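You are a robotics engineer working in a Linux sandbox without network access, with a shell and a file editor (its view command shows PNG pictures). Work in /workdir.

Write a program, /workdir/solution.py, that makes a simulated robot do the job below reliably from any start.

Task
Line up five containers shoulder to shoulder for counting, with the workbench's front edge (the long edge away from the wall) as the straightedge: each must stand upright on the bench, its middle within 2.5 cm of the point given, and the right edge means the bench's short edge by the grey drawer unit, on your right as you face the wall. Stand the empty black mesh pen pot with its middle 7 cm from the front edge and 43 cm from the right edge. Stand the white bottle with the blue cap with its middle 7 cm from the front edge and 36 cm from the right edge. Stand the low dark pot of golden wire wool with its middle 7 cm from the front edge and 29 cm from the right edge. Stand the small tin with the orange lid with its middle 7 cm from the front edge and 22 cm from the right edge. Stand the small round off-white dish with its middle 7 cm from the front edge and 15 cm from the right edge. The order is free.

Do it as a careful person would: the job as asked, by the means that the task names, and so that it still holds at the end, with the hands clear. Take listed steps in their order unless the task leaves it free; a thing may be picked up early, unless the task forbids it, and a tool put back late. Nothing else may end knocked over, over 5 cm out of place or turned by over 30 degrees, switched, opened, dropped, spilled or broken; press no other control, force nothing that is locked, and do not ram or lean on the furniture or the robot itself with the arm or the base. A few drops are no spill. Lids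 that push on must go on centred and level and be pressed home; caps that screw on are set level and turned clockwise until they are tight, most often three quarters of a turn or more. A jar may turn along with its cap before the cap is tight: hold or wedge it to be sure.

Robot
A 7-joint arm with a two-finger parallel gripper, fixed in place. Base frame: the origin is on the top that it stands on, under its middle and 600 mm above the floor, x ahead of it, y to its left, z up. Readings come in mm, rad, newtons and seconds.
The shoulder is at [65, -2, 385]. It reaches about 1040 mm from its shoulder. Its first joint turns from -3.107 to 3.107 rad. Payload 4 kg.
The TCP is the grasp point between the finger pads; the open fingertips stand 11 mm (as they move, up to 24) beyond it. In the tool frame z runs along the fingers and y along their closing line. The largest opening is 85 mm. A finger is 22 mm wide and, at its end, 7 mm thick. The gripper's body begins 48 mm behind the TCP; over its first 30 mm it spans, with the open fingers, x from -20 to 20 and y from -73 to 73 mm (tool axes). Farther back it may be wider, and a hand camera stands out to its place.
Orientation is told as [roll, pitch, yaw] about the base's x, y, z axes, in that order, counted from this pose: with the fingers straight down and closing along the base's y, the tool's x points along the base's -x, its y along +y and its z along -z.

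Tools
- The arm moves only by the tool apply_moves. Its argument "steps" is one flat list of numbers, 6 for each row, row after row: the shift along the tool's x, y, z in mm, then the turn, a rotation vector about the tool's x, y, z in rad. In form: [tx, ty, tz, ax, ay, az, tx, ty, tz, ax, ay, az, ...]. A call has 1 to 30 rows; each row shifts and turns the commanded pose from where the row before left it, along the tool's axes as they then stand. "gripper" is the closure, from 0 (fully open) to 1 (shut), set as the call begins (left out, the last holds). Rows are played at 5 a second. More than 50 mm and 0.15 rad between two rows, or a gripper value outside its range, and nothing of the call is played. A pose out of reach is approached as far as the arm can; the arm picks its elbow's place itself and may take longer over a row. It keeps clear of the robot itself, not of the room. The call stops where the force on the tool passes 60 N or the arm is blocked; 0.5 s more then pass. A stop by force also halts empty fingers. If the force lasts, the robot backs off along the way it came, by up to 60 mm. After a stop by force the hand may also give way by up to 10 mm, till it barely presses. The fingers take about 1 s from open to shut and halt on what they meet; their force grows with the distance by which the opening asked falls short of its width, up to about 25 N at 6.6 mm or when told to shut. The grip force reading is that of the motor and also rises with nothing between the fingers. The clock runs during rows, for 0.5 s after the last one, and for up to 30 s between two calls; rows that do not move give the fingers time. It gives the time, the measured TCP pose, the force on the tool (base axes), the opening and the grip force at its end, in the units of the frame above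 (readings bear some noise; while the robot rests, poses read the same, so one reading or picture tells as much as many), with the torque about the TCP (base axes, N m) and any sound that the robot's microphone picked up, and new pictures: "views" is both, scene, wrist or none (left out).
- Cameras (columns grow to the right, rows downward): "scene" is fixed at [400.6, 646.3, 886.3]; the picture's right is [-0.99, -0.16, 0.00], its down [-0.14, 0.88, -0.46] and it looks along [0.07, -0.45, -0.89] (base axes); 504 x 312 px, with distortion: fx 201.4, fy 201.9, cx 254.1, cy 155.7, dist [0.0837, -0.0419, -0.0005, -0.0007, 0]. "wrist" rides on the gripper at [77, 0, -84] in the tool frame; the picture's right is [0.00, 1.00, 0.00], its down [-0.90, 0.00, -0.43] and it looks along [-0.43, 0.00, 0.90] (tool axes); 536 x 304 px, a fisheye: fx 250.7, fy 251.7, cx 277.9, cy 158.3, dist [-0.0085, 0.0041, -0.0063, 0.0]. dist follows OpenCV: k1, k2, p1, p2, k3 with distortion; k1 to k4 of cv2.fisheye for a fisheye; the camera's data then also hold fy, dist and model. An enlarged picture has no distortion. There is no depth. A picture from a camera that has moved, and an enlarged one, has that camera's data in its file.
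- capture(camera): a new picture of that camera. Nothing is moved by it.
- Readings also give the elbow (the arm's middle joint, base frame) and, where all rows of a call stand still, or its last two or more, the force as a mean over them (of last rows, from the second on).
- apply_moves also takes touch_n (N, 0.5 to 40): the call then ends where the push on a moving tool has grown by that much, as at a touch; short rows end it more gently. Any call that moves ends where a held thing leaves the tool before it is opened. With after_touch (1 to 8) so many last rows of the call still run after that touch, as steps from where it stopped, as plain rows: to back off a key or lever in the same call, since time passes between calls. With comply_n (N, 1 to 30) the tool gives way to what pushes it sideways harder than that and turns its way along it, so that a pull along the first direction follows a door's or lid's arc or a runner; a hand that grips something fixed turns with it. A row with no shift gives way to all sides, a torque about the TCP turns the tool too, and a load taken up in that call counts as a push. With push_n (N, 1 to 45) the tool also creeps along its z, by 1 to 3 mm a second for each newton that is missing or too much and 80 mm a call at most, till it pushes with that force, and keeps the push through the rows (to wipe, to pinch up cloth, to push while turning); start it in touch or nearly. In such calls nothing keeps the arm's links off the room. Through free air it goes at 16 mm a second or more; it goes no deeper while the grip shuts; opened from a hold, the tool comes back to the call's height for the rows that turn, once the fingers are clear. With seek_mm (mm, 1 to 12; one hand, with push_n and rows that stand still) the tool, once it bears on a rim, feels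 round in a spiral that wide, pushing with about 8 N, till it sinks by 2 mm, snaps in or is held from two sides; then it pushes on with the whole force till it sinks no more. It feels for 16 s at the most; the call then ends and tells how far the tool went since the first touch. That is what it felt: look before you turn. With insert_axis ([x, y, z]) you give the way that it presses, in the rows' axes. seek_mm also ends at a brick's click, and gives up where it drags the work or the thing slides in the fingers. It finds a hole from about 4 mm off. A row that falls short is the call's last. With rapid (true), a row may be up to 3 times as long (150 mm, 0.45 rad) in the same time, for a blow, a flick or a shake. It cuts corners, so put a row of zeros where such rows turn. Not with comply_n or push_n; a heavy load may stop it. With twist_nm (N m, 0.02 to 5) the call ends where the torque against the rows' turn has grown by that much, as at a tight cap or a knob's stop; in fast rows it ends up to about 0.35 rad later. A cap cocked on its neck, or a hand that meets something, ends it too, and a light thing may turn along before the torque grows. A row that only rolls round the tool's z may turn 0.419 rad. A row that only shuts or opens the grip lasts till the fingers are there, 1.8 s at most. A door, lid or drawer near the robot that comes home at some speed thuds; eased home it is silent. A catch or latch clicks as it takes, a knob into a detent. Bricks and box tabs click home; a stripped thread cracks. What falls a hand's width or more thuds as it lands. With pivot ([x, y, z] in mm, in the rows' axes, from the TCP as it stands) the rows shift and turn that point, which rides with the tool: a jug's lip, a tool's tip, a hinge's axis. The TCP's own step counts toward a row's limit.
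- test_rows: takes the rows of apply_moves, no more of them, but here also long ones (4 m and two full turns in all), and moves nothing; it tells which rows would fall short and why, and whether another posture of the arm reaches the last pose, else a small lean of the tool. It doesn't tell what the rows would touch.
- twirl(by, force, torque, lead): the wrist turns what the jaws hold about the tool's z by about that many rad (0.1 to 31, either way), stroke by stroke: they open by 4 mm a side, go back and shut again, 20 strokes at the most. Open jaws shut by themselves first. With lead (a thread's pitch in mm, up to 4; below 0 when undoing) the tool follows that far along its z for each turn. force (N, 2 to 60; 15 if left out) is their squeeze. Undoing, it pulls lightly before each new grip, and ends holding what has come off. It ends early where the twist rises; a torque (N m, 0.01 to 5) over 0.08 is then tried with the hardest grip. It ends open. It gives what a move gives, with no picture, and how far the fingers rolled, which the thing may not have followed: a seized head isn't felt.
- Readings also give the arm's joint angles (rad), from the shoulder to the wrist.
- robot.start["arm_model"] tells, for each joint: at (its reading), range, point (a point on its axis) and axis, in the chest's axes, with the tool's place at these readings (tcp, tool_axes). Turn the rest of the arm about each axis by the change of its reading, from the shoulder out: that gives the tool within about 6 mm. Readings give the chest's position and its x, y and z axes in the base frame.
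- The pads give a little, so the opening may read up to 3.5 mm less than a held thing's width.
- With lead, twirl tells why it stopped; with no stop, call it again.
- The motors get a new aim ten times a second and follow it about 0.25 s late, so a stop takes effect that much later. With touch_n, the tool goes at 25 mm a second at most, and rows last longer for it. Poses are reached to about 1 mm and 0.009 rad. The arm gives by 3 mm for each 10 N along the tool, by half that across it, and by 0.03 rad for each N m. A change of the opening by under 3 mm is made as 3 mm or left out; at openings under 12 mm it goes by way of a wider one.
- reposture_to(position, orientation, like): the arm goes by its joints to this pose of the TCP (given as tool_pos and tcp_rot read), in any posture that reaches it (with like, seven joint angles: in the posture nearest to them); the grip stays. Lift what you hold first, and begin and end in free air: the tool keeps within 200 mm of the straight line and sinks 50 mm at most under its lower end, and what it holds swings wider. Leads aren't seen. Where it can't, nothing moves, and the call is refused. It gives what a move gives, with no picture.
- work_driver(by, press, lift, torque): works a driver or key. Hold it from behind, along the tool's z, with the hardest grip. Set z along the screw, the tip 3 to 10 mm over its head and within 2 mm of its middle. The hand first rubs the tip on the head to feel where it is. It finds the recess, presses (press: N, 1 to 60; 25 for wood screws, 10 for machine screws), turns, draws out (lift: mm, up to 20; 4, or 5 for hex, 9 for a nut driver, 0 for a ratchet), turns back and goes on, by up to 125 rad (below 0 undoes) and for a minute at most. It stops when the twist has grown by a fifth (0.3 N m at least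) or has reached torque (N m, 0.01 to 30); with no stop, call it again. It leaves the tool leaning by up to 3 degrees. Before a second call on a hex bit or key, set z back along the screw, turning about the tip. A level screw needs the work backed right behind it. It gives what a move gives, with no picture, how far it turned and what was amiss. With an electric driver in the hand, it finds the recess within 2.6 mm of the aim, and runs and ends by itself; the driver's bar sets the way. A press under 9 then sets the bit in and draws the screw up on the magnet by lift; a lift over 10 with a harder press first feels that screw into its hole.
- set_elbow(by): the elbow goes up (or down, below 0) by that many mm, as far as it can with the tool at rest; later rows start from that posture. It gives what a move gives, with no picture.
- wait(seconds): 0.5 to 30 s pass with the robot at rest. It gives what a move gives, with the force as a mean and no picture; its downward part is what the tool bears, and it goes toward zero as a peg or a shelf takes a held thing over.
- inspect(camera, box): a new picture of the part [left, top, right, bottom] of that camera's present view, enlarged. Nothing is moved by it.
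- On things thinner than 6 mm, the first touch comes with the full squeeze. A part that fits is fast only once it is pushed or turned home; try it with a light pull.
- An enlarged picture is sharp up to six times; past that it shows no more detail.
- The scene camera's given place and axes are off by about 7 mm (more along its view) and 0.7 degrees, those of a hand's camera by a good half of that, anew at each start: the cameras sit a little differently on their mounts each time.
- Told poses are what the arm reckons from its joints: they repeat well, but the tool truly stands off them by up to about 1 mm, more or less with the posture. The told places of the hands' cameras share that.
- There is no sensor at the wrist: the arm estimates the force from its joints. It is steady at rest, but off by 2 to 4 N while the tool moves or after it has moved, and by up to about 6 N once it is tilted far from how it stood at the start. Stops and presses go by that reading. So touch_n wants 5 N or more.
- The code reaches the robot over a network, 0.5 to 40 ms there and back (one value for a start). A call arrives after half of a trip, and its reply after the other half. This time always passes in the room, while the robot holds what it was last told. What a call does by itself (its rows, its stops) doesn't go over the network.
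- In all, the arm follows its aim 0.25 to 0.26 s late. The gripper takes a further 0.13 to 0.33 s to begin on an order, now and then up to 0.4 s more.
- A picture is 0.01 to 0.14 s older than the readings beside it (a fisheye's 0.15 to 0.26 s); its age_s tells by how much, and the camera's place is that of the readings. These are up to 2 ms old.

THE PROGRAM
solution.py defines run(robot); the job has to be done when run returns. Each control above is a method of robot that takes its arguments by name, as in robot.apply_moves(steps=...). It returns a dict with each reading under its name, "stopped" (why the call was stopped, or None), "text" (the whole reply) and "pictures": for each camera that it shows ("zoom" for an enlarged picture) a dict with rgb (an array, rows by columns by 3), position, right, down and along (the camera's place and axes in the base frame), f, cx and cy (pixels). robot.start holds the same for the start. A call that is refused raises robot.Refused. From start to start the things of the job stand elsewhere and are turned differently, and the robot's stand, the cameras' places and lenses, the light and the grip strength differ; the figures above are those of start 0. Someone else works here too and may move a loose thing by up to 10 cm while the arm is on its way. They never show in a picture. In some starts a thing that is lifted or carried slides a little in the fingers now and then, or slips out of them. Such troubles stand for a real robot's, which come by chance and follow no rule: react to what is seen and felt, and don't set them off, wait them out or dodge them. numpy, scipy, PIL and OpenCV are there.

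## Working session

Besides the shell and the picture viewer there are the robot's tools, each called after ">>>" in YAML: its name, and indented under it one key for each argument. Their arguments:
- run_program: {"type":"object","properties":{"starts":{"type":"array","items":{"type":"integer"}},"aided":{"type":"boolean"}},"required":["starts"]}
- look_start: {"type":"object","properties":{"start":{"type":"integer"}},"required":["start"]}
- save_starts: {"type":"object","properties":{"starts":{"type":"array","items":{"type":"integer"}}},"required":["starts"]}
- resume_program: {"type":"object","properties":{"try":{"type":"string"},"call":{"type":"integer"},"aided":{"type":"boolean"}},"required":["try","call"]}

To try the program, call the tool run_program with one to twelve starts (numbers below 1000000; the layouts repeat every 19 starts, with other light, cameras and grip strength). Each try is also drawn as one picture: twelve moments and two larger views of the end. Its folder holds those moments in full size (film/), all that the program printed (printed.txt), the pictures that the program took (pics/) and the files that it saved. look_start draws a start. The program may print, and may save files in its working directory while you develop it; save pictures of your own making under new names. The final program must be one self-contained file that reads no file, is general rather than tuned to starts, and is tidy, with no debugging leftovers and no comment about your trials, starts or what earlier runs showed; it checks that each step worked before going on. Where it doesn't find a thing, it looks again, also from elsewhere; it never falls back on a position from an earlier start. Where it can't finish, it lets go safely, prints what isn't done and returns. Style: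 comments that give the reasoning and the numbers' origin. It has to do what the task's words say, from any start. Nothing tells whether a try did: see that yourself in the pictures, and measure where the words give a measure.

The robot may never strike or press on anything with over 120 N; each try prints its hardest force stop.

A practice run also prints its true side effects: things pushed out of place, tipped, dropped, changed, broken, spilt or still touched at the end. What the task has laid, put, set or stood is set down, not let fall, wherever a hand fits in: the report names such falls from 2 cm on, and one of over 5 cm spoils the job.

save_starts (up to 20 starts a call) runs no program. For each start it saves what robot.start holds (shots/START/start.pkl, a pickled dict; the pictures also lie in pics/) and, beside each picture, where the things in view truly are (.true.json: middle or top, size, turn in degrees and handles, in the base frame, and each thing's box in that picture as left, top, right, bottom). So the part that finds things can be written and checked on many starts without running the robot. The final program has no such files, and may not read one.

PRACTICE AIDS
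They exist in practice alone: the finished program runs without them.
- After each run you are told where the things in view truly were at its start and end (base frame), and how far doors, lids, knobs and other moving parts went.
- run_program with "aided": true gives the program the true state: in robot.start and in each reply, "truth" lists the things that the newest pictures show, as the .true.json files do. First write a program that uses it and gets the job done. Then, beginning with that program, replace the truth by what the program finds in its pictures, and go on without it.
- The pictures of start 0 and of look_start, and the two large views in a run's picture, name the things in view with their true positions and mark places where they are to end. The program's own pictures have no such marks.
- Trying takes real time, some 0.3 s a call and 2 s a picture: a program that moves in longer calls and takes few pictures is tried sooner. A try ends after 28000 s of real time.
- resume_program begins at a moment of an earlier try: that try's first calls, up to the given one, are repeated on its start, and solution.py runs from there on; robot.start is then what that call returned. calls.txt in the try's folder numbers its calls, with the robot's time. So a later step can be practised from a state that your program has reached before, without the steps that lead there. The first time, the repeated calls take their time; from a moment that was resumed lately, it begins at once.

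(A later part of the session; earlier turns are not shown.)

```bash
cd /workdir; cat dev/build.sh; wc -l dev/p*.py; cat dev/p1_head.py dev/p2_see.py
```

```text
cd /workdir/dev
cat p[0-9]_*.py > final.py
if [ "$1" = dev ]; then cat final.py tail.py > ../solution.py; else cp final.py ../solution.py; fi
python -m py_compile ../solution.py; wc -l final.py
  130 dev/p1_head.py
  244 dev/p2_see.py
   63 dev/p3_calib.py
   80 dev/p4_bench.py
   89 dev/p5_room.py
  113 dev/p6_arm.py
  178 dev/p7_plan.py
  366 dev/p8_job.py
   26 dev/padfit.py
   23 dev/prof.py
 1312 total
"""Line up five containers along the workbench's front edge.

The hand camera does all the seeing. The program calibrates it on the fingertips, finds the
bench's edges and the containers, and then moves one container at a time: it plans a grasp and
a low way round the clutter, watches the container until the fingers are about it, sets it down
by touch and measures where it stands. Whatever is not on its point is taken up again.

Lengths are in mm and angles in rad. A pose is [x, y, z, heading, lean]: the TCP in the base
frame, the compass direction in which the fingers point, and their angle from straight down.
The jaws always close level, with the camera on the upper side.
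"""
from dataclasses import dataclass, replace

import cv2
import numpy as np
from scipy import ndimage
from scipy.optimize import least_squares
from scipy.sparse.csgraph import dijkstra
from scipy.spatial.transform import Rotation

# ---------------------------------------------------------------------------- the job

BENCH_Z = 160.0       # a 760 mm bench, seen from the robot's 600 mm stand
BENCH_DEPTH = 1000.0  # from its front edge to its back edge
ROW_V = 70.0          # the row's distance from the front edge, as the task gives it
UP = np.array([0.0, 0.0, 1.0])


@dataclass(frozen=True)
class Edge:
    """A circle on a container at which a picture channel changes."""
    radius: float
    height: float
    side: str     # where it shows: "far" from the camera, "near" to it or "all" round
    channel: str
    kind: str     # going outward the channel "rises", "falls" or has a "ridge"


@dataclass(frozen=True)
class Container:
    name: str
    row_u: float        # its point's distance from the right edge, as the task gives it
    tiers: tuple        # its outline as stacked cylinders: (radius, top)
    grips: tuple        # heights to hold it at, best first: above its centre of mass
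    edges: tuple

    @property
    def radius(self):
        return self.tiers[0][0]

    @property
    def height(self):
        return self.tiers[-1][1]


# The sizes are the containers' own, measured on enlarged pictures. The bottle is held by its
# body and not by the cap; the others flare toward the top and are held across rim or lid.
PEN_POT = Container("pen pot", 430.0, ((40.5, 98.0),), (88.0, 94.0), (
    Edge(41.0, 96.0, "far", "light", "rises"), Edge(38.4, 89.5, "far", "light", "falls"),
    Edge(41.5, 4.5, "far", "light", "rises")))
BOTTLE = Container("bottle", 360.0, ((23.0, 88.0), (14.5, 114.0)), (60.0, 70.0, 80.0), (
    Edge(14.5, 114.0, "far", "blue", "falls"), Edge(14.0, 95.5, "near", "blue", "falls")))
WOOL_POT = Container("wool pot", 290.0, ((34.0, 32.0),), (25.0, 30.0), (
    Edge(33.6, 30.3, "far", "light", "rises"), Edge(32.0, 0.0, "near", "light", "rises")))
TIN = Container("tin", 220.0, ((27.0, 38.0),), (28.0, 33.0, 38.0), (
    Edge(26.7, 38.0, "far", "warmth", "falls"), Edge(26.5, 29.5, "near", "warmth", "falls")))
DISH = Container("dish", 150.0, ((33.0, 25.0),), (24.0, 28.0, 32.0), (
    Edge(32.0, 25.0, "all", "light", "ridge"),))
# The hand leans in from the robot's side, so the row is best filled from its far end.
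CONTAINERS = (PEN_POT, BOTTLE, WOOL_POT, TIN, DISH)


class Trouble(Exception):
    """A step did not work out; the hand has to let go and look again."""


# ---------------------------------------------------------------------------- hand and arm

OPEN = 85.0
FINGERS_DOWN = np.diag([-1.0, 1.0, -1.0])  # the tool's axes where roll, pitch and yaw are zero


def turn(vector):
    return Rotation.from_rotvec(vector).as_matrix()


def wrap(angle):
    return (angle + np.pi) % (2 * np.pi) - np.pi


def compass(angle):
    """Level unit vectors."""
    angle = np.asarray(angle, float)
    return np.stack([np.cos(angle), np.sin(angle), np.zeros_like(angle)], -1)


def on_bench(xy, height=0.0):
    return np.array([xy[0], xy[1], BENCH_Z + height])


def tool_axes(heading, lean):
    """The tool's x, y and z as columns."""
    heading, lean = np.broadcast_arrays(heading, lean)
    ahead, cos, sin = compass(heading), np.cos(lean)[..., None], np.sin(lean)[..., None]
    return np.stack([cos * ahead + sin * UP, np.cross(ahead, UP), sin * ahead - cos * UP], -1)


def tool_of(reading):
    axes = Rotation.from_euler("xyz", reading["tcp_rot"]).as_matrix() @ FINGERS_DOWN
    return np.array(reading["tool_pos"], float), axes


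def finger_boxes(opening):
    """Fingers and palm as (low corner, high corner) in the tool frame.

    Each finger swings on 57 mm links, which takes its tip from 11 mm beyond the TCP when open
    to 24 mm when shut. The other sizes are the data sheet's, or read off side views.
    """
    half = opening / 2
    tip = np.sqrt(57.15 ** 2 - (half - 4.9) ** 2) - 32.0
    pad = [(-11, half, tip - 38), (11, half + 7.5, tip)]
    back = [(-13.5, half + 5, tip - 50), (13.5, half + 14, tip - 20)]
    knuckle = [(-19.5, half + 1, tip - 59), (19.5, half + 15, tip - 42)]
    link = [(-19.5, half - 10, tip - 70), (19.5, half + 1, tip - 50)]
    boxes = [np.array([(-20, -max(half + 30.5, 62), -80), (20, max(half + 30.5, 62), -48)])]
    for box in np.array([pad, back, knuckle, link], float):
        boxes += [box, np.sort(box * [1, -1, 1], axis=0)]
    return boxes


# ---------------------------------------------------------------------------- pictures

class View:
    """One picture of the hand camera, with the pose of that camera and of the hand."""

    def __init__(self, picture, reading, mount, cast=None):
        self.picture, self.reading = picture, reading
        self.tcp, self.tool = tool_of(reading)
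        self.opening = float(reading["gripper_width"])
        self.set_mount(mount)
        rgb = picture["rgb"].astype(np.float32)
        grey = rgb.mean(-1)
        if cast is None:
            # The bench is grey and fills the bright part of any view from above, so it tells
            # the camera's colour cast. Clipped pixels tell nothing.
            good = (rgb.max(-1) < 250) & (grey > 0.5 * np.percentile(grey, 90))
            cast = np.median(rgb[good] / grey[good, None], axis=0)
        self.cast = cast
        rgb = rgb / cast / np.percentile(grey, 80)
        red, green, blue = np.moveaxis(rgb.astype(np.float32), -1, 0)
        self.channels = {"light": (red + green + blue) / 3,  # about 1 on the bench
                         "warmth": (red - blue) / (red + blue + 0.2),
                         "blue": blue - green}

    def set_mount(self, mount):
        """Correct the told camera pose by a shift and a rotation vector in the tool's axes."""
        told = np.array([self.picture[key] for key in ("right", "down", "along")]).T
        self.origin = self.picture["position"] + self.tool @ mount[:3]
        self.axes = turn(self.tool @ mount[3:]) @ told

    def project(self, points):
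        """Columns and rows of base-frame points; far outside where the lens can't see them."""
        lens = self.picture
        x, y, z = np.moveaxis((points - self.origin) @ self.axes, -1, 0)
        radial = np.hypot(x, y) + 1e-9
        angle = np.arctan2(radial, z)
        if lens.get("model") == "fisheye":
            bend = 1 + sum(k * angle ** (2 * i + 2) for i, k in enumerate(lens["dist"]))
            scale = angle * bend / radial
        else:
            scale = 1 / np.maximum(z, 1e-3)
        column = lens["cx"] + lens["f"] * x * scale
        row = lens["cy"] + lens.get("fy", lens["f"]) * y * scale
        return np.where(angle < 1.04, column, -1e4), row  # the image circle ends at 1.07 rad

    def hidden(self, points):
        """Whether the hand stands between the camera and these points."""
        eye = (self.origin - self.tcp) @ self.tool
        rays = ((points - self.origin) @ self.tool).astype(np.float32) + np.float32(1e-6)
        inverse = [1 / rays[..., i] for i in range(3)]
        hidden = np.zeros(rays.shape[:-1], bool)
        for low, high in finger_boxes(self.opening):
            enter, leave = np.float32(0), np.float32(1)
            for i in range(3):
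                a = np.float32(low[i] - 1.5 - eye[i]) * inverse[i]
                b = np.float32(high[i] + 1.5 - eye[i]) * inverse[i]
                enter = np.maximum(enter, np.minimum(a, b))
                leave = np.minimum(leave, np.maximum(a, b))
            hidden |= enter < leave
        return hidden

    def sample(self, points, channels):
        """The channels at a 2-D array of points, NaN where the picture doesn't show them."""
        column, row = (a.astype(np.float32) for a in self.project(points))
        column[self.hidden(points)] = -1e4
        return [cv2.remap(self.channels[name], column, row, cv2.INTER_LINEAR,
                          borderValue=float("nan")) for name in channels]

    def pixel_size(self, point):
        return np.linalg.norm(point - self.origin) / self.picture["f"]


def ring_mean(image, cell, inner, outer, fold=0):
    """Each cell's mean over a ring about it; NaN where less than half of the ring is seen.

    With a fold it gives, as a complex number, the part that repeats so often round the ring.
    """
    def summed(values, kernel):
        return cv2.filter2D(values.astype(np.float32), -1, kernel, borderType=cv2.BORDER_CONSTANT)

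    reach = int(outer / cell) + 1
    x, y = cell * np.mgrid[-reach:reach + 1, -reach:reach + 1]
    ring = (np.hypot(x, y) >= inner) & (np.hypot(x, y) <= outer)
    ring, phase, values = ring / ring.sum(), fold * np.arctan2(y, x), np.nan_to_num(image)
    total, seen = summed(values, ring * np.cos(phase)), summed(np.isfinite(image), ring)
    if fold:
        total = total - 1j * summed(values, ring * np.sin(phase))
    return np.where(seen > 0.5, total / np.maximum(seen, 0.5), np.nan)


def ramp(value, low, high):
    return np.clip((value - low) / (high - low), 0, 1)


def likeness(view, thing, feet, cell):
    """How well the picture fits this container standing at each of a grid of places, 0 to 1.

    The picture is laid onto the level of the container's top, where it is a circle of known
    size from any side. The limits lie between the container's colours and the bench's.
    """
    def level(height):
        return view.sample(feet + height * UP, ("light", "warmth"))

    def ring(image, inner, outer, fold=0):
        return ring_mean(image, cell, inner, outer, fold)

    if thing is BOTTLE:    # a small blue disc with no blue around it
        blue = ramp(view.sample(feet + 106 * UP, ("blue",))[0], 0.08, 0.22)
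        return ring(blue, 0, 12) * (1 - ramp(ring(blue, 22, 32), 0.1, 0.45))
    if thing is TIN:       # a plain orange disc, with neither orange nor a black rim around it
        light, warmth = level(35)
        orange, dark = ramp(warmth, 0.12, 0.3), ramp(-light, -0.45, -0.3)
        speckle = np.abs(light - cv2.GaussianBlur(light, (0, 0), 5 / cell)) / (light + 0.01)
        return (ring(orange, 0, 24) * (1 - ramp(ring(speckle, 0, 16), 0.025, 0.06))
                * (1 - ramp(ring(orange, 31, 37), 0.05, 0.6))
                * (1 - ramp(ring(dark, 26, 33), 0.25, 0.6)))
    if thing is WOOL_POT:  # a golden disc inside a black rim
        light, warmth = level(28)
        return (ring(ramp(warmth, 0.12, 0.3), 0, 21)
                * ramp(ring(ramp(-light, -0.55, -0.35), 29, 34), 0.2, 0.8))
    if thing is PEN_POT:   # a thin dark rim, high above a dark disc
        light = level(94)[0]
        beside = (ring(light, 26, 32) + ring(light, 45, 51)) / 2
        foot = ring(ramp(-level(2)[0], -0.6, -0.4), 0, 34)
        return ramp(1 - ring(light, 36.5, 40.5) / beside, 0.05, 0.45) * ramp(foot, 0.5, 0.9)
    # The dish is as grey as the bench: all that marks it is shading that runs in rings, whereas
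    # the bench's grain runs straight. Slopes are capped so that faint ones count as well.
    light, warmth = level(22)
    smooth = cv2.GaussianBlur(np.log(light + 0.05), (0, 0), 1.5 / cell)
    slope = (np.gradient(smooth, axis=0) + 1j * np.gradient(smooth, axis=1)) / cell
    doubled = np.nan_to_num(slope) ** 2 / np.nan_to_num(np.abs(slope) ** 2 + 0.006 ** 2, nan=1)
    rings = np.real(ring(doubled.real, 23, 36, 2) + 1j * ring(doubled.imag, 23, 36, 2))
    foreign = np.maximum(ramp(np.abs(warmth), 0.1, 0.2), ramp(-light, -0.45, -0.3))
    return np.tanh(3 * ramp(rings, 0.1, 1.1)) * (1 - ramp(ring(foreign, 0, 33), 0.05, 0.3))


def edge_points(view, thing, xy, span, lift):
    """Where the picture shows the container's edges, within span of where they are expected.

    Gives the places found, their circles' radii, and how many points were open to view and how
    many were tried.
    """
    outward = compass(np.linspace(0, 2 * np.pi, 72, endpoint=False))
    blur = max(0.9 * view.pixel_size(on_bench(xy, lift + thing.height)), 0.35)
    step = blur / 3
    count = int((span + 5 * blur) / step)
    offsets = step * np.arange(-count, count + 1)
    places, radii, visible, total = [], [], 0, 0
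    for edge in thing.edges:
        circle = on_bench(xy, lift + edge.height) + edge.radius * outward
        facing = np.sum((view.origin - circle) * outward, axis=1) > 0
        chosen = {"near": facing, "far": ~facing, "all": facing | ~facing}[edge.side]
        if not chosen.any():
            continue
        points = circle[chosen, None] + offsets[:, None] * outward[chosen, None]
        profile, = view.sample(points, (edge.channel,))
        if edge.kind == "ridge":
            width = max(blur, 0.8) / step
            bent = np.log(ndimage.uniform_filter1d(np.nan_to_num(profile, nan=1), 3, 0) + 0.05)
            bent[np.isnan(profile)] = np.nan
            response = -ndimage.gaussian_filter1d(bent, width, order=2, truncate=3) * width ** 2
            least = 0.004
        else:
            response = ndimage.gaussian_filter1d(profile, 3, order=1, truncate=3) * 3
            response *= 1 if edge.kind == "rises" else -1
            least = 0.025
        total += len(points)
        visible += np.isfinite(response[:, count]).sum()
        response = np.nan_to_num(response, nan=np.inf)
        inner = response[:, 1:-1]
        peak = (inner > response[:, :-2]) & (inner >= response[:, 2:]) & (inner > least)
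        peak &= np.isfinite(inner) & (np.abs(offsets[1:-1]) <= span)
        best = np.argmax(np.where(peak, inner, 0), axis=1) + 1
        for i in np.flatnonzero(peak.any(axis=1)):
            before, top, after = response[i, best[i] - 1:best[i] + 2]
            between = step * 0.5 * (before - after) / (before - 2 * top + after)
            places.append((points[i, best[i]] + between * outward[chosen][i])[:2])
            radii.append(edge.radius)
    return np.reshape(places, (-1, 2)), np.array(radii), visible, total


@dataclass
class Fit:
    xy: np.ndarray
    support: float  # the share of its visible edges that lie where the fit puts them
    visible: float  # the share of its edges that is open to view


def fit_outline(view, thing, xy, span, lift=0.0):
    """Fit the edges of a container that is within span of xy, with its foot lift above the bench."""
    # An edge is found to 0.8 pixels, but blur moves a step by another half, unlike a ridge.
    # From close by, 4 mm of doubt in the camera's distance changes all sizes by 3.5 per cent.
    pixels = 0.8 if thing.edges[0].kind == "ridge" else 1.3
    near = max(pixels * view.pixel_size(on_bench(xy, lift + thing.height)),
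               0.035 * thing.radius, 0.9)
    for width in (span, max(span / 2, 3 * near), 3 * near):
        places, radii, visible, total = edge_points(view, thing, xy, width, lift)
        if len(places) < 12:
            return Fit(xy, 0.0, visible / total)

        def misses(shift):
            # The last terms hold the fit still along an arc too short to fix it.
            return np.r_[np.linalg.norm(places - xy - shift, axis=1) - radii, 0.02 * shift]

        result = least_squares(misses, np.zeros(2), loss="cauchy", f_scale=width / 4, max_nfev=20)
        xy = xy + result.x
    agreeing = np.sum(np.abs(result.fun[:-2]) < near)
    return Fit(xy, min(agreeing / max(visible, 1), 1.0), visible / total)


def search(views, thing, corners):
    """Where a container stands in the box about these corners: (merit, xy), best first.

    A flat look-alike seems to be at another place from each side, so the views are averaged.
    The best places then have to show the container's outline in the view that is nearest.
    """
    cell = 2.0
    x, y = np.meshgrid(*(np.arange(a - 50, b + 50, cell)
                         for a, b in zip(np.min(corners, 0), np.max(corners, 0))), indexing="ij")
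    feet = np.stack([x, y, np.full_like(x, BENCH_Z)], -1)
    total, weights = 0, []
    for view in views:
        score = likeness(view, thing, feet, cell)
        # In views flatter than 25 degrees, rims run together with what lies behind them.
        slope = (view.origin[2] - BENCH_Z - thing.height) / (
            np.hypot(x - view.origin[0], y - view.origin[1]) + 1)
        weights.append(np.isfinite(score) * ramp(slope, np.tan(0.44), 1.2))
        # Views disagree by up to 4 mm.
        total = total + weights[-1] * ndimage.maximum_filter(np.nan_to_num(score), 5)
    score = cv2.GaussianBlur(total / np.maximum(np.sum(weights, axis=0), 0.1), (0, 0), 1.5)
    found = []
    for _ in range(3):
        best = np.unravel_index(np.argmax(score), score.shape)
        if score[best] < 0.25:
            break
        fits = [(fit_outline(view, thing, feet[best][:2], 8.0), view.pixel_size(feet[best]))
                for view, weight in zip(views, weights) if weight[best] > 0]
        if fits:
            fit, _ = max(fits, key=lambda pair: pair[0].support * pair[0].visible / pair[1])
            found.append((score[best] * fit.support, fit.xy))
        score[np.hypot(x - x[best], y - y[best]) < 35] = 0
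    return sorted(found, key=lambda place: -place[0])
```

```bash
cd /workdir; cat dev/p3_calib.py dev/p4_bench.py dev/p5_room.py
```

```text
# ---------------------------------------------------------------------------- camera mount

def pad_edges(opening):
    """Points on those edges of the pads that stand out against the bench, in the tool frame.

    Gives each point, the way its edge runs and the way out of the pad. The sizes are the pads'
    as the pictures show them: their edges are rounded, which takes 1 to 2 mm off.
    """
    inner, outer, tip, side = opening / 2 - 0.4, opening / 2 + 7.7, 9.3, 9.7
    rows = []
    for first, last, count, out in (
            ((side, inner + 2.5, tip), (side, outer - 1.5, tip), 5, (0, 0, 1)),
            ((6, inner, tip), (-6, inner, tip), 8, (0, -1, 0)),
            ((-side, inner, tip - 7), (-side, inner, tip - 32), 10, (-1, 0, 0)),
            ((side, outer, tip - 2), (side, outer, tip - 9), 5, (0, 1, 0))):
        run = np.sign(np.subtract(last, first))
        for point in np.linspace(first, last, count):
            rows += [np.array([point, run, out]) * [1, mirror, 1] for mirror in (1, -1)]
    return np.moveaxis(rows, 1, 0)


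def calibrate(views):
    """The camera's true mount, from where these views show the open pads; else all zeros.

    What matters for a grasp is where a thing stands relative to the pads, so they are the best
    target. They keep their place in the picture while the background changes, and so each
    pixel's brightest value shows them against bare bench.
    """
    view = View(views[0].picture, views[0].reading, np.zeros(6), views[0].cast)
    light = np.max([each.channels["light"] for each in views], axis=0)
    points, runs, outs = (part @ view.tool.T for part in pad_edges(view.opening))
    points = points + view.tcp

    def brightness(pixels):
        return ndimage.map_coordinates(light, [pixels[..., 1], pixels[..., 0]], order=1,
                                       mode="nearest")

    def pictured(places, directions):
        start, end = (np.stack(view.project(p), -1) for p in (places, places + directions))
        return start, (end - start) / np.linalg.norm(end - start, axis=-1, keepdims=True)

    # The mount is off by about 4 mm and 0.007 rad about each axis: search four times as far.
    shifts = np.mgrid[-16:17, -16:17, -16:17].reshape(3, -1).T @ view.tool.T
    pixels, out = pictured(points - shifts[:, None], outs)
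    contrast = np.minimum(brightness(pixels + 2 * out), 0.8) - brightness(pixels - 2 * out)
    best = np.argmax(contrast.mean(axis=1))
    if contrast[best].mean() < 0.15:
        return np.zeros(6)
    pixels, out, offsets = pixels[best], out[best], np.arange(-6, 6.01, 0.25)
    profiles = brightness(pixels[:, None] + offsets[:, None] * out[:, None])
    slope = np.maximum(np.gradient(profiles, axis=1), 0) ** 2 * (np.abs(offsets) < 4)
    found = pixels + out * ((slope @ offsets) / (slope.sum(axis=1) + 1e-9))[:, None]
    spread = np.array([4.0, 4.0, 4.0, 0.007, 0.007, 0.007])

    def misses(scaled):
        view.set_mount(scaled * spread)
        edge, run = pictured(points, runs)
        across = (found - edge)[:, 0] * run[:, 1] - (found - edge)[:, 1] * run[:, 0]
        return np.r_[across / 0.5, scaled]  # an edge is found to half a pixel

    return least_squares(misses, np.zeros(6)).x * spread


# ---------------------------------------------------------------------------- the bench

@dataclass
class Bench:
    """The task's frame: u counts from the right edge, v from the front edge."""
    corner: np.ndarray  # the front right corner
    heading: float      # the direction of u

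    @property
    def axes(self):
        return compass([self.heading, self.heading - np.pi / 2])[:, :2]

    def xy(self, uv):
        return self.corner + np.asarray(uv, float) @ self.axes

    def uv(self, xy):
        return (np.asarray(xy, float) - self.corner) @ self.axes.T


def rough_bench(views):
    """The corner with the longest steps from dark floor to light top on both of its sides.

    The front right corner is told from the others by the robot, which stands beyond the right
    edge. The dark has to last for 80 mm, which it doesn't beside most things on the bench.
    """
    cell, reach = 8.0, 1200.0
    steps = np.arange(-reach, reach, cell)
    grid = np.stack(np.meshgrid(steps, steps, indexing="ij"), -1)
    points = np.dstack([grid, np.full(grid.shape[:2], BENCH_Z)])
    mosaic = np.fmax.reduce([view.sample(points, ("light",))[0] for view in views])
    best = (-1.0, None)
    for heading in np.radians(np.arange(-180, 180, 2)):
        about_base = Bench(np.zeros(2), heading)
        rows, columns = np.moveaxis((about_base.xy(grid) + reach) / cell, -1, 0).astype(np.float32)
        light = cv2.remap(mosaic, columns, rows, cv2.INTER_NEAREST, borderValue=float("nan"))
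        lengths = []
        for across in (0, 1):
            outside = np.fmax.reduce([np.roll(light, cells, across) for cells in (2, 5, 10)])
            step = np.nan_to_num(ramp(np.roll(light, -2, across) - outside, 0.1, 0.2))
            lengths.append(np.flip(np.flip(step).cumsum(1 - across)))
        score = lengths[0] * lengths[1] * (grid[..., 0] > 0)
        corner = np.unravel_index(np.argmax(score), score.shape)
        if score[corner] > best[0]:
            best = (score[corner], Bench(about_base.xy(grid[corner]), heading))
    return best[1]


def fit_bench(views, bench):
    """Fit the right and front edges near a rough bench; None unless both of them show."""
    along = np.arange(20.0, 900.0, 15.0)
    for span in (50.0, 15.0):
        across = np.arange(-span - 12, span + 12.1, 1.0)
        grid = np.stack(np.meshgrid(along, across, indexing="ij"), -1)
        marks, sides = [], []
        for side, uv in enumerate((grid[..., ::-1], grid)):  # the right edge, the front edge
            points = np.dstack([bench.xy(uv), np.full(uv.shape[:2], BENCH_Z)])
            for view in views:
                # From beyond an edge the camera sees the top's side face, not the floor.
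                if bench.uv(view.origin[:2])[side] < 0:
                    continue
                light, = view.sample(points, ("light",))
                rise = np.nan_to_num(ndimage.gaussian_filter1d(light, 3, order=1))
                for i, j in enumerate(np.argmax(rise[:, 12:-12], axis=1) + 12):
                    if (rise[i, j] > 0.02 and light[i, j + 12] > 0.65
                            and view.pixel_size(points[i, j]) < 3):
                        marks.append(points[i, j, :2])
                        sides.append(side)
        if min(sides.count(0), sides.count(1)) < 10:
            return None

        def misses(guess):
            return Bench(guess[:2], guess[2]).uv(marks)[np.arange(len(marks)), sides]

        result = least_squares(misses, [*bench.corner, bench.heading], loss="cauchy",
                               f_scale=span / 5, x_scale=[1, 1, 0.002])
        bench = Bench(result.x[:2], result.x[2])
    agreeing = np.array(sides)[np.abs(result.fun) < 6]
    return bench if np.bincount(agreeing, minlength=2).min() >= 10 else None


# ---------------------------------------------------------------------------- the clutter

CELL = 5.0
MAP_SIZE = (1000, 900, 220)  # the part of the bench that the arm gets near, and the air over it


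def bare_bench(view, places):
    """A picture of 1 on bare bench, 0 on other things and NaN on and about the containers."""
    light, warmth, blue = (cv2.GaussianBlur(view.channels[name], (0, 0), 0.8)
                           for name in ("light", "warmth", "blue"))
    # Shadows and the lens's rim dim the bench to 0.65. Bright steel is as light as the bench,
    # but changes from pixel to pixel far more than its grain does.
    busy = cv2.morphologyEx(light, cv2.MORPH_GRADIENT, np.ones((3, 3))) > 0.16
    thing = (light < 0.62) | (np.abs(warmth) > 0.07) | (np.abs(blue) > 0.06) | busy
    bare = 1 - cv2.morphologyEx(thing.astype(np.float32), cv2.MORPH_CLOSE, np.ones((5, 5)))
    around = compass(np.linspace(0, 2 * np.pi, 24))
    for container, xy in places.items():
        outline = np.r_[on_bench(xy) + (container.radius + 14) * around,  # with its shadow
                        on_bench(xy, container.height + 4) + (container.radius + 7) * around]
        pixels = np.stack(view.project(outline), -1)
        pixels = pixels[pixels[:, 0] > -1000].astype(np.int32)
        if len(pixels):
            cv2.fillConvexPoly(bare, cv2.convexHull(pixels), float("nan"))
    return bare


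def clutter_heights(bench, views, places):
    """A height map of all that is not a container, in cells along u and v.

    A thing can be no higher than the lowest ray that passes over it onto bare bench. That makes
    wide flat things seem higher than they are, which errs on the safe side.
    """
    def filled(points):
        return np.fmax.reduce([view.sample(points, ("bare",))[0] for view in views]) < 0.5

    for view in views:
        view.channels["bare"] = bare_bench(view, places)
    u, v = np.mgrid[0:MAP_SIZE[0]:CELL, 0:MAP_SIZE[1]:CELL]
    feet = np.dstack([bench.xy(np.stack([u, v], -1)), np.full_like(u, BENCH_Z)])
    covered = filled(feet) & (u > 12) & (v > 12)  # the bench's own edges are no things
    for container, xy in places.items():
        covered &= np.linalg.norm(feet[..., :2] - xy, axis=-1) > container.radius + 8
    patches = ndimage.label(covered, np.ones((3, 3)))[0]
    covered &= np.bincount(patches.ravel())[patches] > 3  # lone specks are grain
    heights = np.zeros_like(u)
    if covered.any():
        levels = np.arange(0, MAP_SIZE[2] - CELL, CELL)
        solid = np.cumprod(filled(feet[covered][:, None] + levels[:, None] * UP), axis=1)
        # Thin things are carved away by a pixel's error, so none counts as under 15 mm.
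        heights[covered] = np.maximum(CELL * solid.sum(axis=1), 15)
    return heights


def distance_to(container, xy, points):
    """How far the points are from a container that stands at xy."""
    radial = np.hypot(points[..., 0] - xy[0], points[..., 1] - xy[1])
    height = points[..., 2] - BENCH_Z
    return np.minimum.reduce([
        np.hypot(np.maximum(radial - radius, 0), np.maximum(height - top, 0))
        for radius, top in container.tiers])


class Room:
    """What is in the hand's way: the containers where they were last seen, and the clutter."""

    def __init__(self, bench, views, places):
        self.bench, self.places = bench, places
        self.mishaps = []  # each (container, hold) with which a move has gone wrong
        air = np.arange(0, MAP_SIZE[2], CELL) >= clutter_heights(bench, views, places)[..., None]
        self.distance = CELL * (ndimage.distance_transform_edt(air) - 0.5)

    def clearance(self, points, but):
        """How far the points are from the clutter and from all containers but one."""
        cells = np.concatenate([self.bench.uv(points[..., :2]), points[..., 2:] - BENCH_Z], -1)
        cells = np.clip(np.rint(cells / CELL).astype(int), 0, np.subtract(self.distance.shape, 1))
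        gaps = self.distance[cells[..., 0], cells[..., 1], cells[..., 2]]
        for container, xy in self.places.items():
            if container is not but:
                gaps = np.minimum(gaps, distance_to(container, xy, points))
        return gaps

    def room_for(self, container, xy, lift=0.0):
        """The gap round a container whose foot is lift above these places of the bench."""
        around = compass(np.linspace(0, 2 * np.pi, 24, endpoint=False))
        foot = np.r_[container.radius * around, container.radius / 2 * around[::3], [0 * UP]]
        centres = np.concatenate([xy, np.full_like(xy[..., :1], BENCH_Z + lift)], -1)
        return self.clearance(centres[..., None, :] + foot, container).min(-1)
```

```bash
cd /workdir; cat dev/p6_arm.py dev/p7_plan.py
```

```text
# ---------------------------------------------------------------------------- the arm

# From robot.start["arm_model"]: where the shoulder's axes meet, and the three lengths.
SHOULDER = np.array([60.0, 0.0, 385.0])
UPPER_ARM, FOREARM, WRIST_TO_TCP = 420.8, 314.3, 309.5
# The wrist's distance from the shoulder: the elbow folds to 243 mm and stretches to 735 mm,
# and close to either end the arm no longer follows its aim.
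STRETCH = (280.0, 724.0)
WRIST_BEND = 1.9  # joint 6 stops at 2.04 rad


def wrist_of(poses):
    """The wrist's place relative to the shoulder."""
    fingers = tool_axes(poses[..., 3], poses[..., 4])[..., 2]
    return poses[..., :3] - WRIST_TO_TCP * fingers - SHOULDER


def arm_angles(poses):
    """The base's turn, the upper arm's angle from upright and the elbow's bend, elbow up."""
    x, y, z = np.moveaxis(wrist_of(poses), -1, 0)
    square = x * x + y * y + z * z
    bend = np.arccos(np.clip((square - UPPER_ARM ** 2 - FOREARM ** 2)
                             / (2 * UPPER_ARM * FOREARM), -1, 1))
    inner = np.arctan2(FOREARM * np.sin(bend), UPPER_ARM + FOREARM * np.cos(bend))
    return np.arctan2(y, x), np.arctan2(np.hypot(x, y), z) - inner, bend


def reach_margin(poses):
    """Roughly how many mm the poses lie within the arm's reach."""
    stretch = np.linalg.norm(wrist_of(poses), axis=-1)
    base, upper, bend = arm_angles(poses)
    forearm = tool_axes(base, np.pi - upper - bend)[..., 2]
    fingers = tool_axes(poses[..., 3], poses[..., 4])[..., 2]
    wrist_bend = np.arccos(np.clip(np.sum(forearm * fingers, -1), -1, 1))
    return np.minimum.reduce([stretch - STRETCH[0], STRETCH[1] - stretch,
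                              (WRIST_BEND - wrist_bend) * WRIST_TO_TCP])


def within_reach(pose):
    """The pose, shifted level toward or away from the base until it is easy to reach."""
    pose = np.array(pose, float)
    wrist = wrist_of(pose)
    level = np.hypot(*wrist[:2])
    least, most = (np.sqrt(max(stretch ** 2 - wrist[2] ** 2, 200.0 ** 2))
                   for stretch in (STRETCH[0] + 40, STRETCH[1] - 15))
    pose[:2] += wrist[:2] * (np.clip(level, least, most) / level - 1)
    return pose


def bearing(xy):
    """The compass direction from the shoulder."""
    xy = np.asarray(xy, float)
    return np.arctan2(xy[..., 1] - SHOULDER[1], xy[..., 0] - SHOULDER[0])


class Arm:
    """The robot, moved from pose to pose."""

    def __init__(self, robot):
        self.robot = robot
        self.reading = robot.start

    @property
    def pose(self):
        position, axes = tool_of(self.reading)
        heading = np.arctan2(axes[0, 1], -axes[1, 1])
        return np.array([*position, heading, np.arctan2(axes[2, 0], axes[2, 2] * -1)])

    def move(self, pose, speed=200.0, touch=None):
        """Go straight to a pose; tells whether the hand got there without being stopped."""
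        position, axes = tool_of(self.reading)
        shift = pose[:3] - position
        spin = Rotation.from_matrix(axes.T @ tool_axes(*pose[3:])).as_rotvec()
        # Rows play at 5 a second. A turn counts as the way of a point 300 mm from its axis.
        count = int(max(np.linalg.norm(shift), 300 * np.linalg.norm(spin)) * 5 / speed) + 1
        rows = [[*(shift / count) @ axes @ turn(spin * i / count), *spin / count]
                for i in range(count)]
        rows += [[0.0] * 6] * 3  # the arm and the pictures lag by 0.25 s each
        guard = {} if touch is None else {"touch_n": touch}
        for first in range(0, len(rows), 30):
            numbers = np.ravel(rows[first:first + 30]).tolist()
            self.reading = self.robot.apply_moves(steps=numbers, **guard)
            if self.reading["stopped"]:
                return False
        return np.linalg.norm(self.pose[:3] - pose[:3]) < 5

    def go(self, pose, speed=200.0, touch=None):
        """Move through what should be free air."""
        if not self.move(pose, speed, touch):
            raise Trouble(self.reading["stopped"] or "the arm fell short")

    def reposture(self, pose):
        """Go to a pose in free air by the joints, to end with the elbow straight up.

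        Left to itself the arm lets its elbow wander sideways, until a wrist joint runs out.
        """
        axes = tool_axes(*pose[3:])
        base, upper, bend = arm_angles(pose)
        rest = (turn(base * UP) @ turn([0, upper + bend, 0])).T @ axes @ np.diag([-1, -1, 1])
        roll, pitch, twist = Rotation.from_matrix(rest).as_euler("ZYZ")
        if abs(roll) > np.pi / 2:
            roll, pitch, twist = wrap(roll + np.pi), -pitch, wrap(twist + np.pi)
        self.reading = self.robot.reposture_to(
            position=pose[:3].tolist(),
            orientation=Rotation.from_matrix(axes @ FINGERS_DOWN).as_euler("xyz").tolist(),
            like=np.array([base, upper, 0, bend, -roll, pitch, -twist]).tolist())

    def set_opening(self, opening):
        """Drive the fingers to an opening; gives the one at which they came to rest."""
        self.reading = self.robot.apply_moves(steps=[0.0] * 6, gripper=1 - opening / OPEN)
        return self.reading["gripper_width"]


# ---------------------------------------------------------------------------- planning

HOVER = 150.0     # at this height of the TCP the fingers clear the tallest container
OVERHEAD = 260.0  # a change of posture may sink by 50 mm, and the fan is 172 mm high
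# A container is carried as low as the way allows, so that it comes to no harm if it slips:
# over bare bench, else over low things, and only as the last resort over the other containers.
LIFTS = (18.0, 36.0, 125.0)
LEAST_GAP = 2.5   # the errors of camera and arm together come to about 2 mm


def hand_points(opening):
    """Points all over the hand and wrist, in the tool frame; the sizes come from side views."""
    boxes = finger_boxes(opening) + [
        np.array([(62, -16, -115), (96, 16, -80)]),    # the camera
        np.array([(30, -12, -125), (62, 12, -100)]),   # its stalk
        np.array([(-56, -20, -120), (-33, 20, -82)]),  # the block on the other side
        np.array([(35, -50, -172), (75, 50, -140)])]   # the bulge on the wrist
    points = []
    for low, high in boxes:
        spacing = 11 if high[2] > -45 else 18
        grid = np.stack(np.meshgrid(*(np.linspace(a, b, int(np.ceil((b - a) / spacing)) + 1)
                                      for a, b in zip(low, high))), -1).reshape(-1, 3)
        points.append(grid[((grid == low) | (grid == high)).any(axis=1)])
    around = compass(np.linspace(0, 2 * np.pi, 12, endpoint=False))
    points += [(39 if z > -150 else 46) * around + z * UP for z in range(-85, -360, -30)]
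    return np.concatenate(points).astype(np.float32)


def hand_gap(room, thing, poses, opening, xy=None):
    """The least gap round the hand at these poses, with the container in it or standing at xy."""
    local = hand_points(opening)
    axes = tool_axes(poses[..., 3], poses[..., 4])
    points = (poses[..., None, :3] + local @ np.swapaxes(axes, -1, -2)).astype(np.float32)
    gaps = room.clearance(points, thing)
    # The fingertips are meant to come close to the bench and to the container.
    tips = local[:, 2] > -30
    gaps = np.minimum(gaps, (points[..., 2] - BENCH_Z) * np.where(tips, 4, 1))
    if xy is not None:
        own = distance_to(thing, xy, points[..., ~tips, :])  # well known: a little air will do
        gaps[..., ~tips] = np.minimum(gaps[..., ~tips], 3 * own - 2 * LEAST_GAP)
    return gaps.min(-1)


@dataclass
class Stance:
    """How the hand comes to a standing container, and leaves it."""
    grip: np.ndarray  # the pose with the container between the pads
    back: np.ndarray  # the shift from there that takes the fingers clear of it
    opening: float
    merit: float

    @property
    def hold(self):
        """The grip's height and lean; the container stays upright as long as they don't change."""
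        return self.grip[2], self.grip[4]

    @property
    def entry(self):
        return self.grip + self.back

    @property
    def hover(self):
        return at_height(self.entry, max(HOVER, self.entry[2] - BENCH_Z))


def at_height(poses, height):
    poses = np.array(poses, float)
    poses[..., 2] = BENCH_Z + height
    return poses


def stances(room, thing, xy):
    """The best stance at a place for each hold that has one."""
    height, lean, swing, way = (a.ravel() for a in np.meshgrid(
        thing.grips, np.radians(np.arange(0, 79, 6)), np.radians(np.arange(-84, 85, 12)),
        [0, 1, 2]))
    heading = bearing(xy) + swing
    grip = np.c_[np.tile(xy, (len(height), 1)), BENCH_Z + height, heading, lean]
    # The hand comes along its fingers, nearly level or straight down. The pads reach 20 mm from
    # the TCP, and are clear once they are 10 mm above the container or before it.
    slant = np.choose(way, [lean, 1.4, 0.0])
    length = np.minimum((thing.height - height + 30) / np.cos(slant),
                        (thing.radius + 30) / (np.sin(slant) + 1e-6))
    back = np.c_[-length[:, None] * tool_axes(heading, slant)[..., 2], np.zeros((len(grip), 2))]
    path = grip[:, None] + np.linspace(0, 1, 4)[:, None] * back[:, None]
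    reach = np.minimum(reach_margin(path).min(axis=1), reach_margin(at_height(grip + back, HOVER)))
    # Room to spare counts most. After that, a hand that points away from the base and leans by
    # about 35 degrees keeps the wrist's joints mid-range and has the container in good view.
    liking = (0.1 * np.minimum(reach, 30) - 3 * np.abs(lean - 0.6) - 2 * np.abs(swing)
              - 0.15 * (height - thing.grips[0]) - 0.7 * way)
    best, chosen = {}, np.flatnonzero(reach > 0)
    for opening, dislike in ((OPEN, 0.0), (min(2 * thing.radius + 12, OPEN), 1.5)):
        gaps = hand_gap(room, thing, path[chosen], opening, xy).min(axis=1)
        for i, gap in zip(chosen, gaps):
            stance = Stance(grip[i], back[i], opening, min(gap, 15) + liking[i] - dislike)
            if gap >= LEAST_GAP and stance.merit >= best.get(stance.hold, stance).merit:
                best[stance.hold] = stance
    return best


def find_route(room, thing, start, end, lift):
    """Poses that carry the container from one grip pose to another in straight legs, or None."""
    bench = room.bench

    def gaps_at(poses):
        return np.minimum.reduce([hand_gap(room, thing, poses, 2 * thing.radius),
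                                  room.room_for(thing, poses[..., :2], lift),
                                  reach_margin(poses) + 10])

    # Stops keep the container wholly over the bench. The hand swings evenly on the way.
    stops = bench.xy(np.mgrid[45:900:40, 45:800:40].reshape(2, -1).T)
    stops = np.r_[[start[:2], end[:2]], stops]
    away = np.linalg.norm(stops[:, None] - stops[:2], axis=-1)
    swings = wrap(np.array([start[3], end[3]]) - bearing(stops[:2]))
    swing = swings[0] + (swings[1] - swings[0]) * away[:, 0] / (away.sum(axis=1) + 1e-6)
    poses = np.c_[stops, np.full(len(stops), start[2] + lift), bearing(stops) + swing,
                  np.full(len(stops), start[4])]
    gaps = gaps_at(poses)
    end_gaps, poses = gaps[:2], poses[(gaps > 8) | (np.arange(len(stops)) < 2)]

    def needed(xy):
        """8 mm of air, but near the ends no more than there is at them."""
        distance = np.linalg.norm(xy[..., None, :] - stops[:2], axis=-1)
        return np.clip(np.min(end_gaps - 3 + 0.1 * distance, axis=-1), 0.5, 8)

    # Legs are priced on a coarse map: by their length, and more where they pass close by or
    # over something. Only the legs of the cheapest way are then checked with the whole hand.
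    cells = bench.xy(np.moveaxis(np.mgrid[0:MAP_SIZE[0]:10, 0:MAP_SIZE[1]:10], 0, -1))
    toll = 1 + 2 * ramp(-room.room_for(thing, cells), -25, 0)
    toll[room.room_for(thing, cells, lift) < 0.5] = 1e3
    shares = np.linspace(0.02, 0.98, 25)
    uv = bench.uv(poses[:, :2]) / 10
    legs = uv[:, None, None] + shares[:, None] * (uv[None] - uv[:, None])[:, :, None]
    costs = 60 + 10 * np.linalg.norm(uv[None] - uv[:, None], axis=-1) * ndimage.map_coordinates(
        toll, np.moveaxis(legs, -1, 0), order=0, mode="nearest").mean(-1)
    for _ in range(40):
        total, before = dijkstra(costs, indices=0, return_predecessors=True)
        if total[1] > 1e5:
            break
        way = [1]
        while way[0] != 0:
            way.insert(0, before[way[0]])
        blocked = False
        for i, j in zip(way, way[1:]):
            count = int(np.linalg.norm(poses[j] - poses[i]) / 5) + 8
            leg = np.linspace(poses[i], poses[j], count)
            if np.any(gaps_at(leg) < needed(leg[:, :2])):
                costs[i, j], blocked = 1e9, True
        if not blocked:
            return poses[way]
    return None


@dataclass
class Plan:
    thing: Container
    take: Stance
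    put: Stance
    route: np.ndarray


def plan_move(room, thing, goal, lifts, held=None):
    """A plan to take the container to the goal, or None; held is a stance that has it already."""
    if room.room_for(thing, goal) < 1:
        return None
    takes = {held.hold: held} if held else stances(room, thing, room.places[thing])
    puts = stances(room, thing, goal)
    # A hold that has gone wrong before gives way to others that are nearly as good.
    holds = sorted(takes.keys() & puts.keys(), key=lambda hold: (
        2 * room.mishaps.count((thing, hold)) - takes[hold].merit - puts[hold].merit))
    for lift in lifts:
        for hold in holds[:4]:
            route = find_route(room, thing, takes[hold].grip, puts[hold].grip, lift)
            if route is not None:
                return Plan(thing, takes[hold], puts[hold], route)
    return None
```

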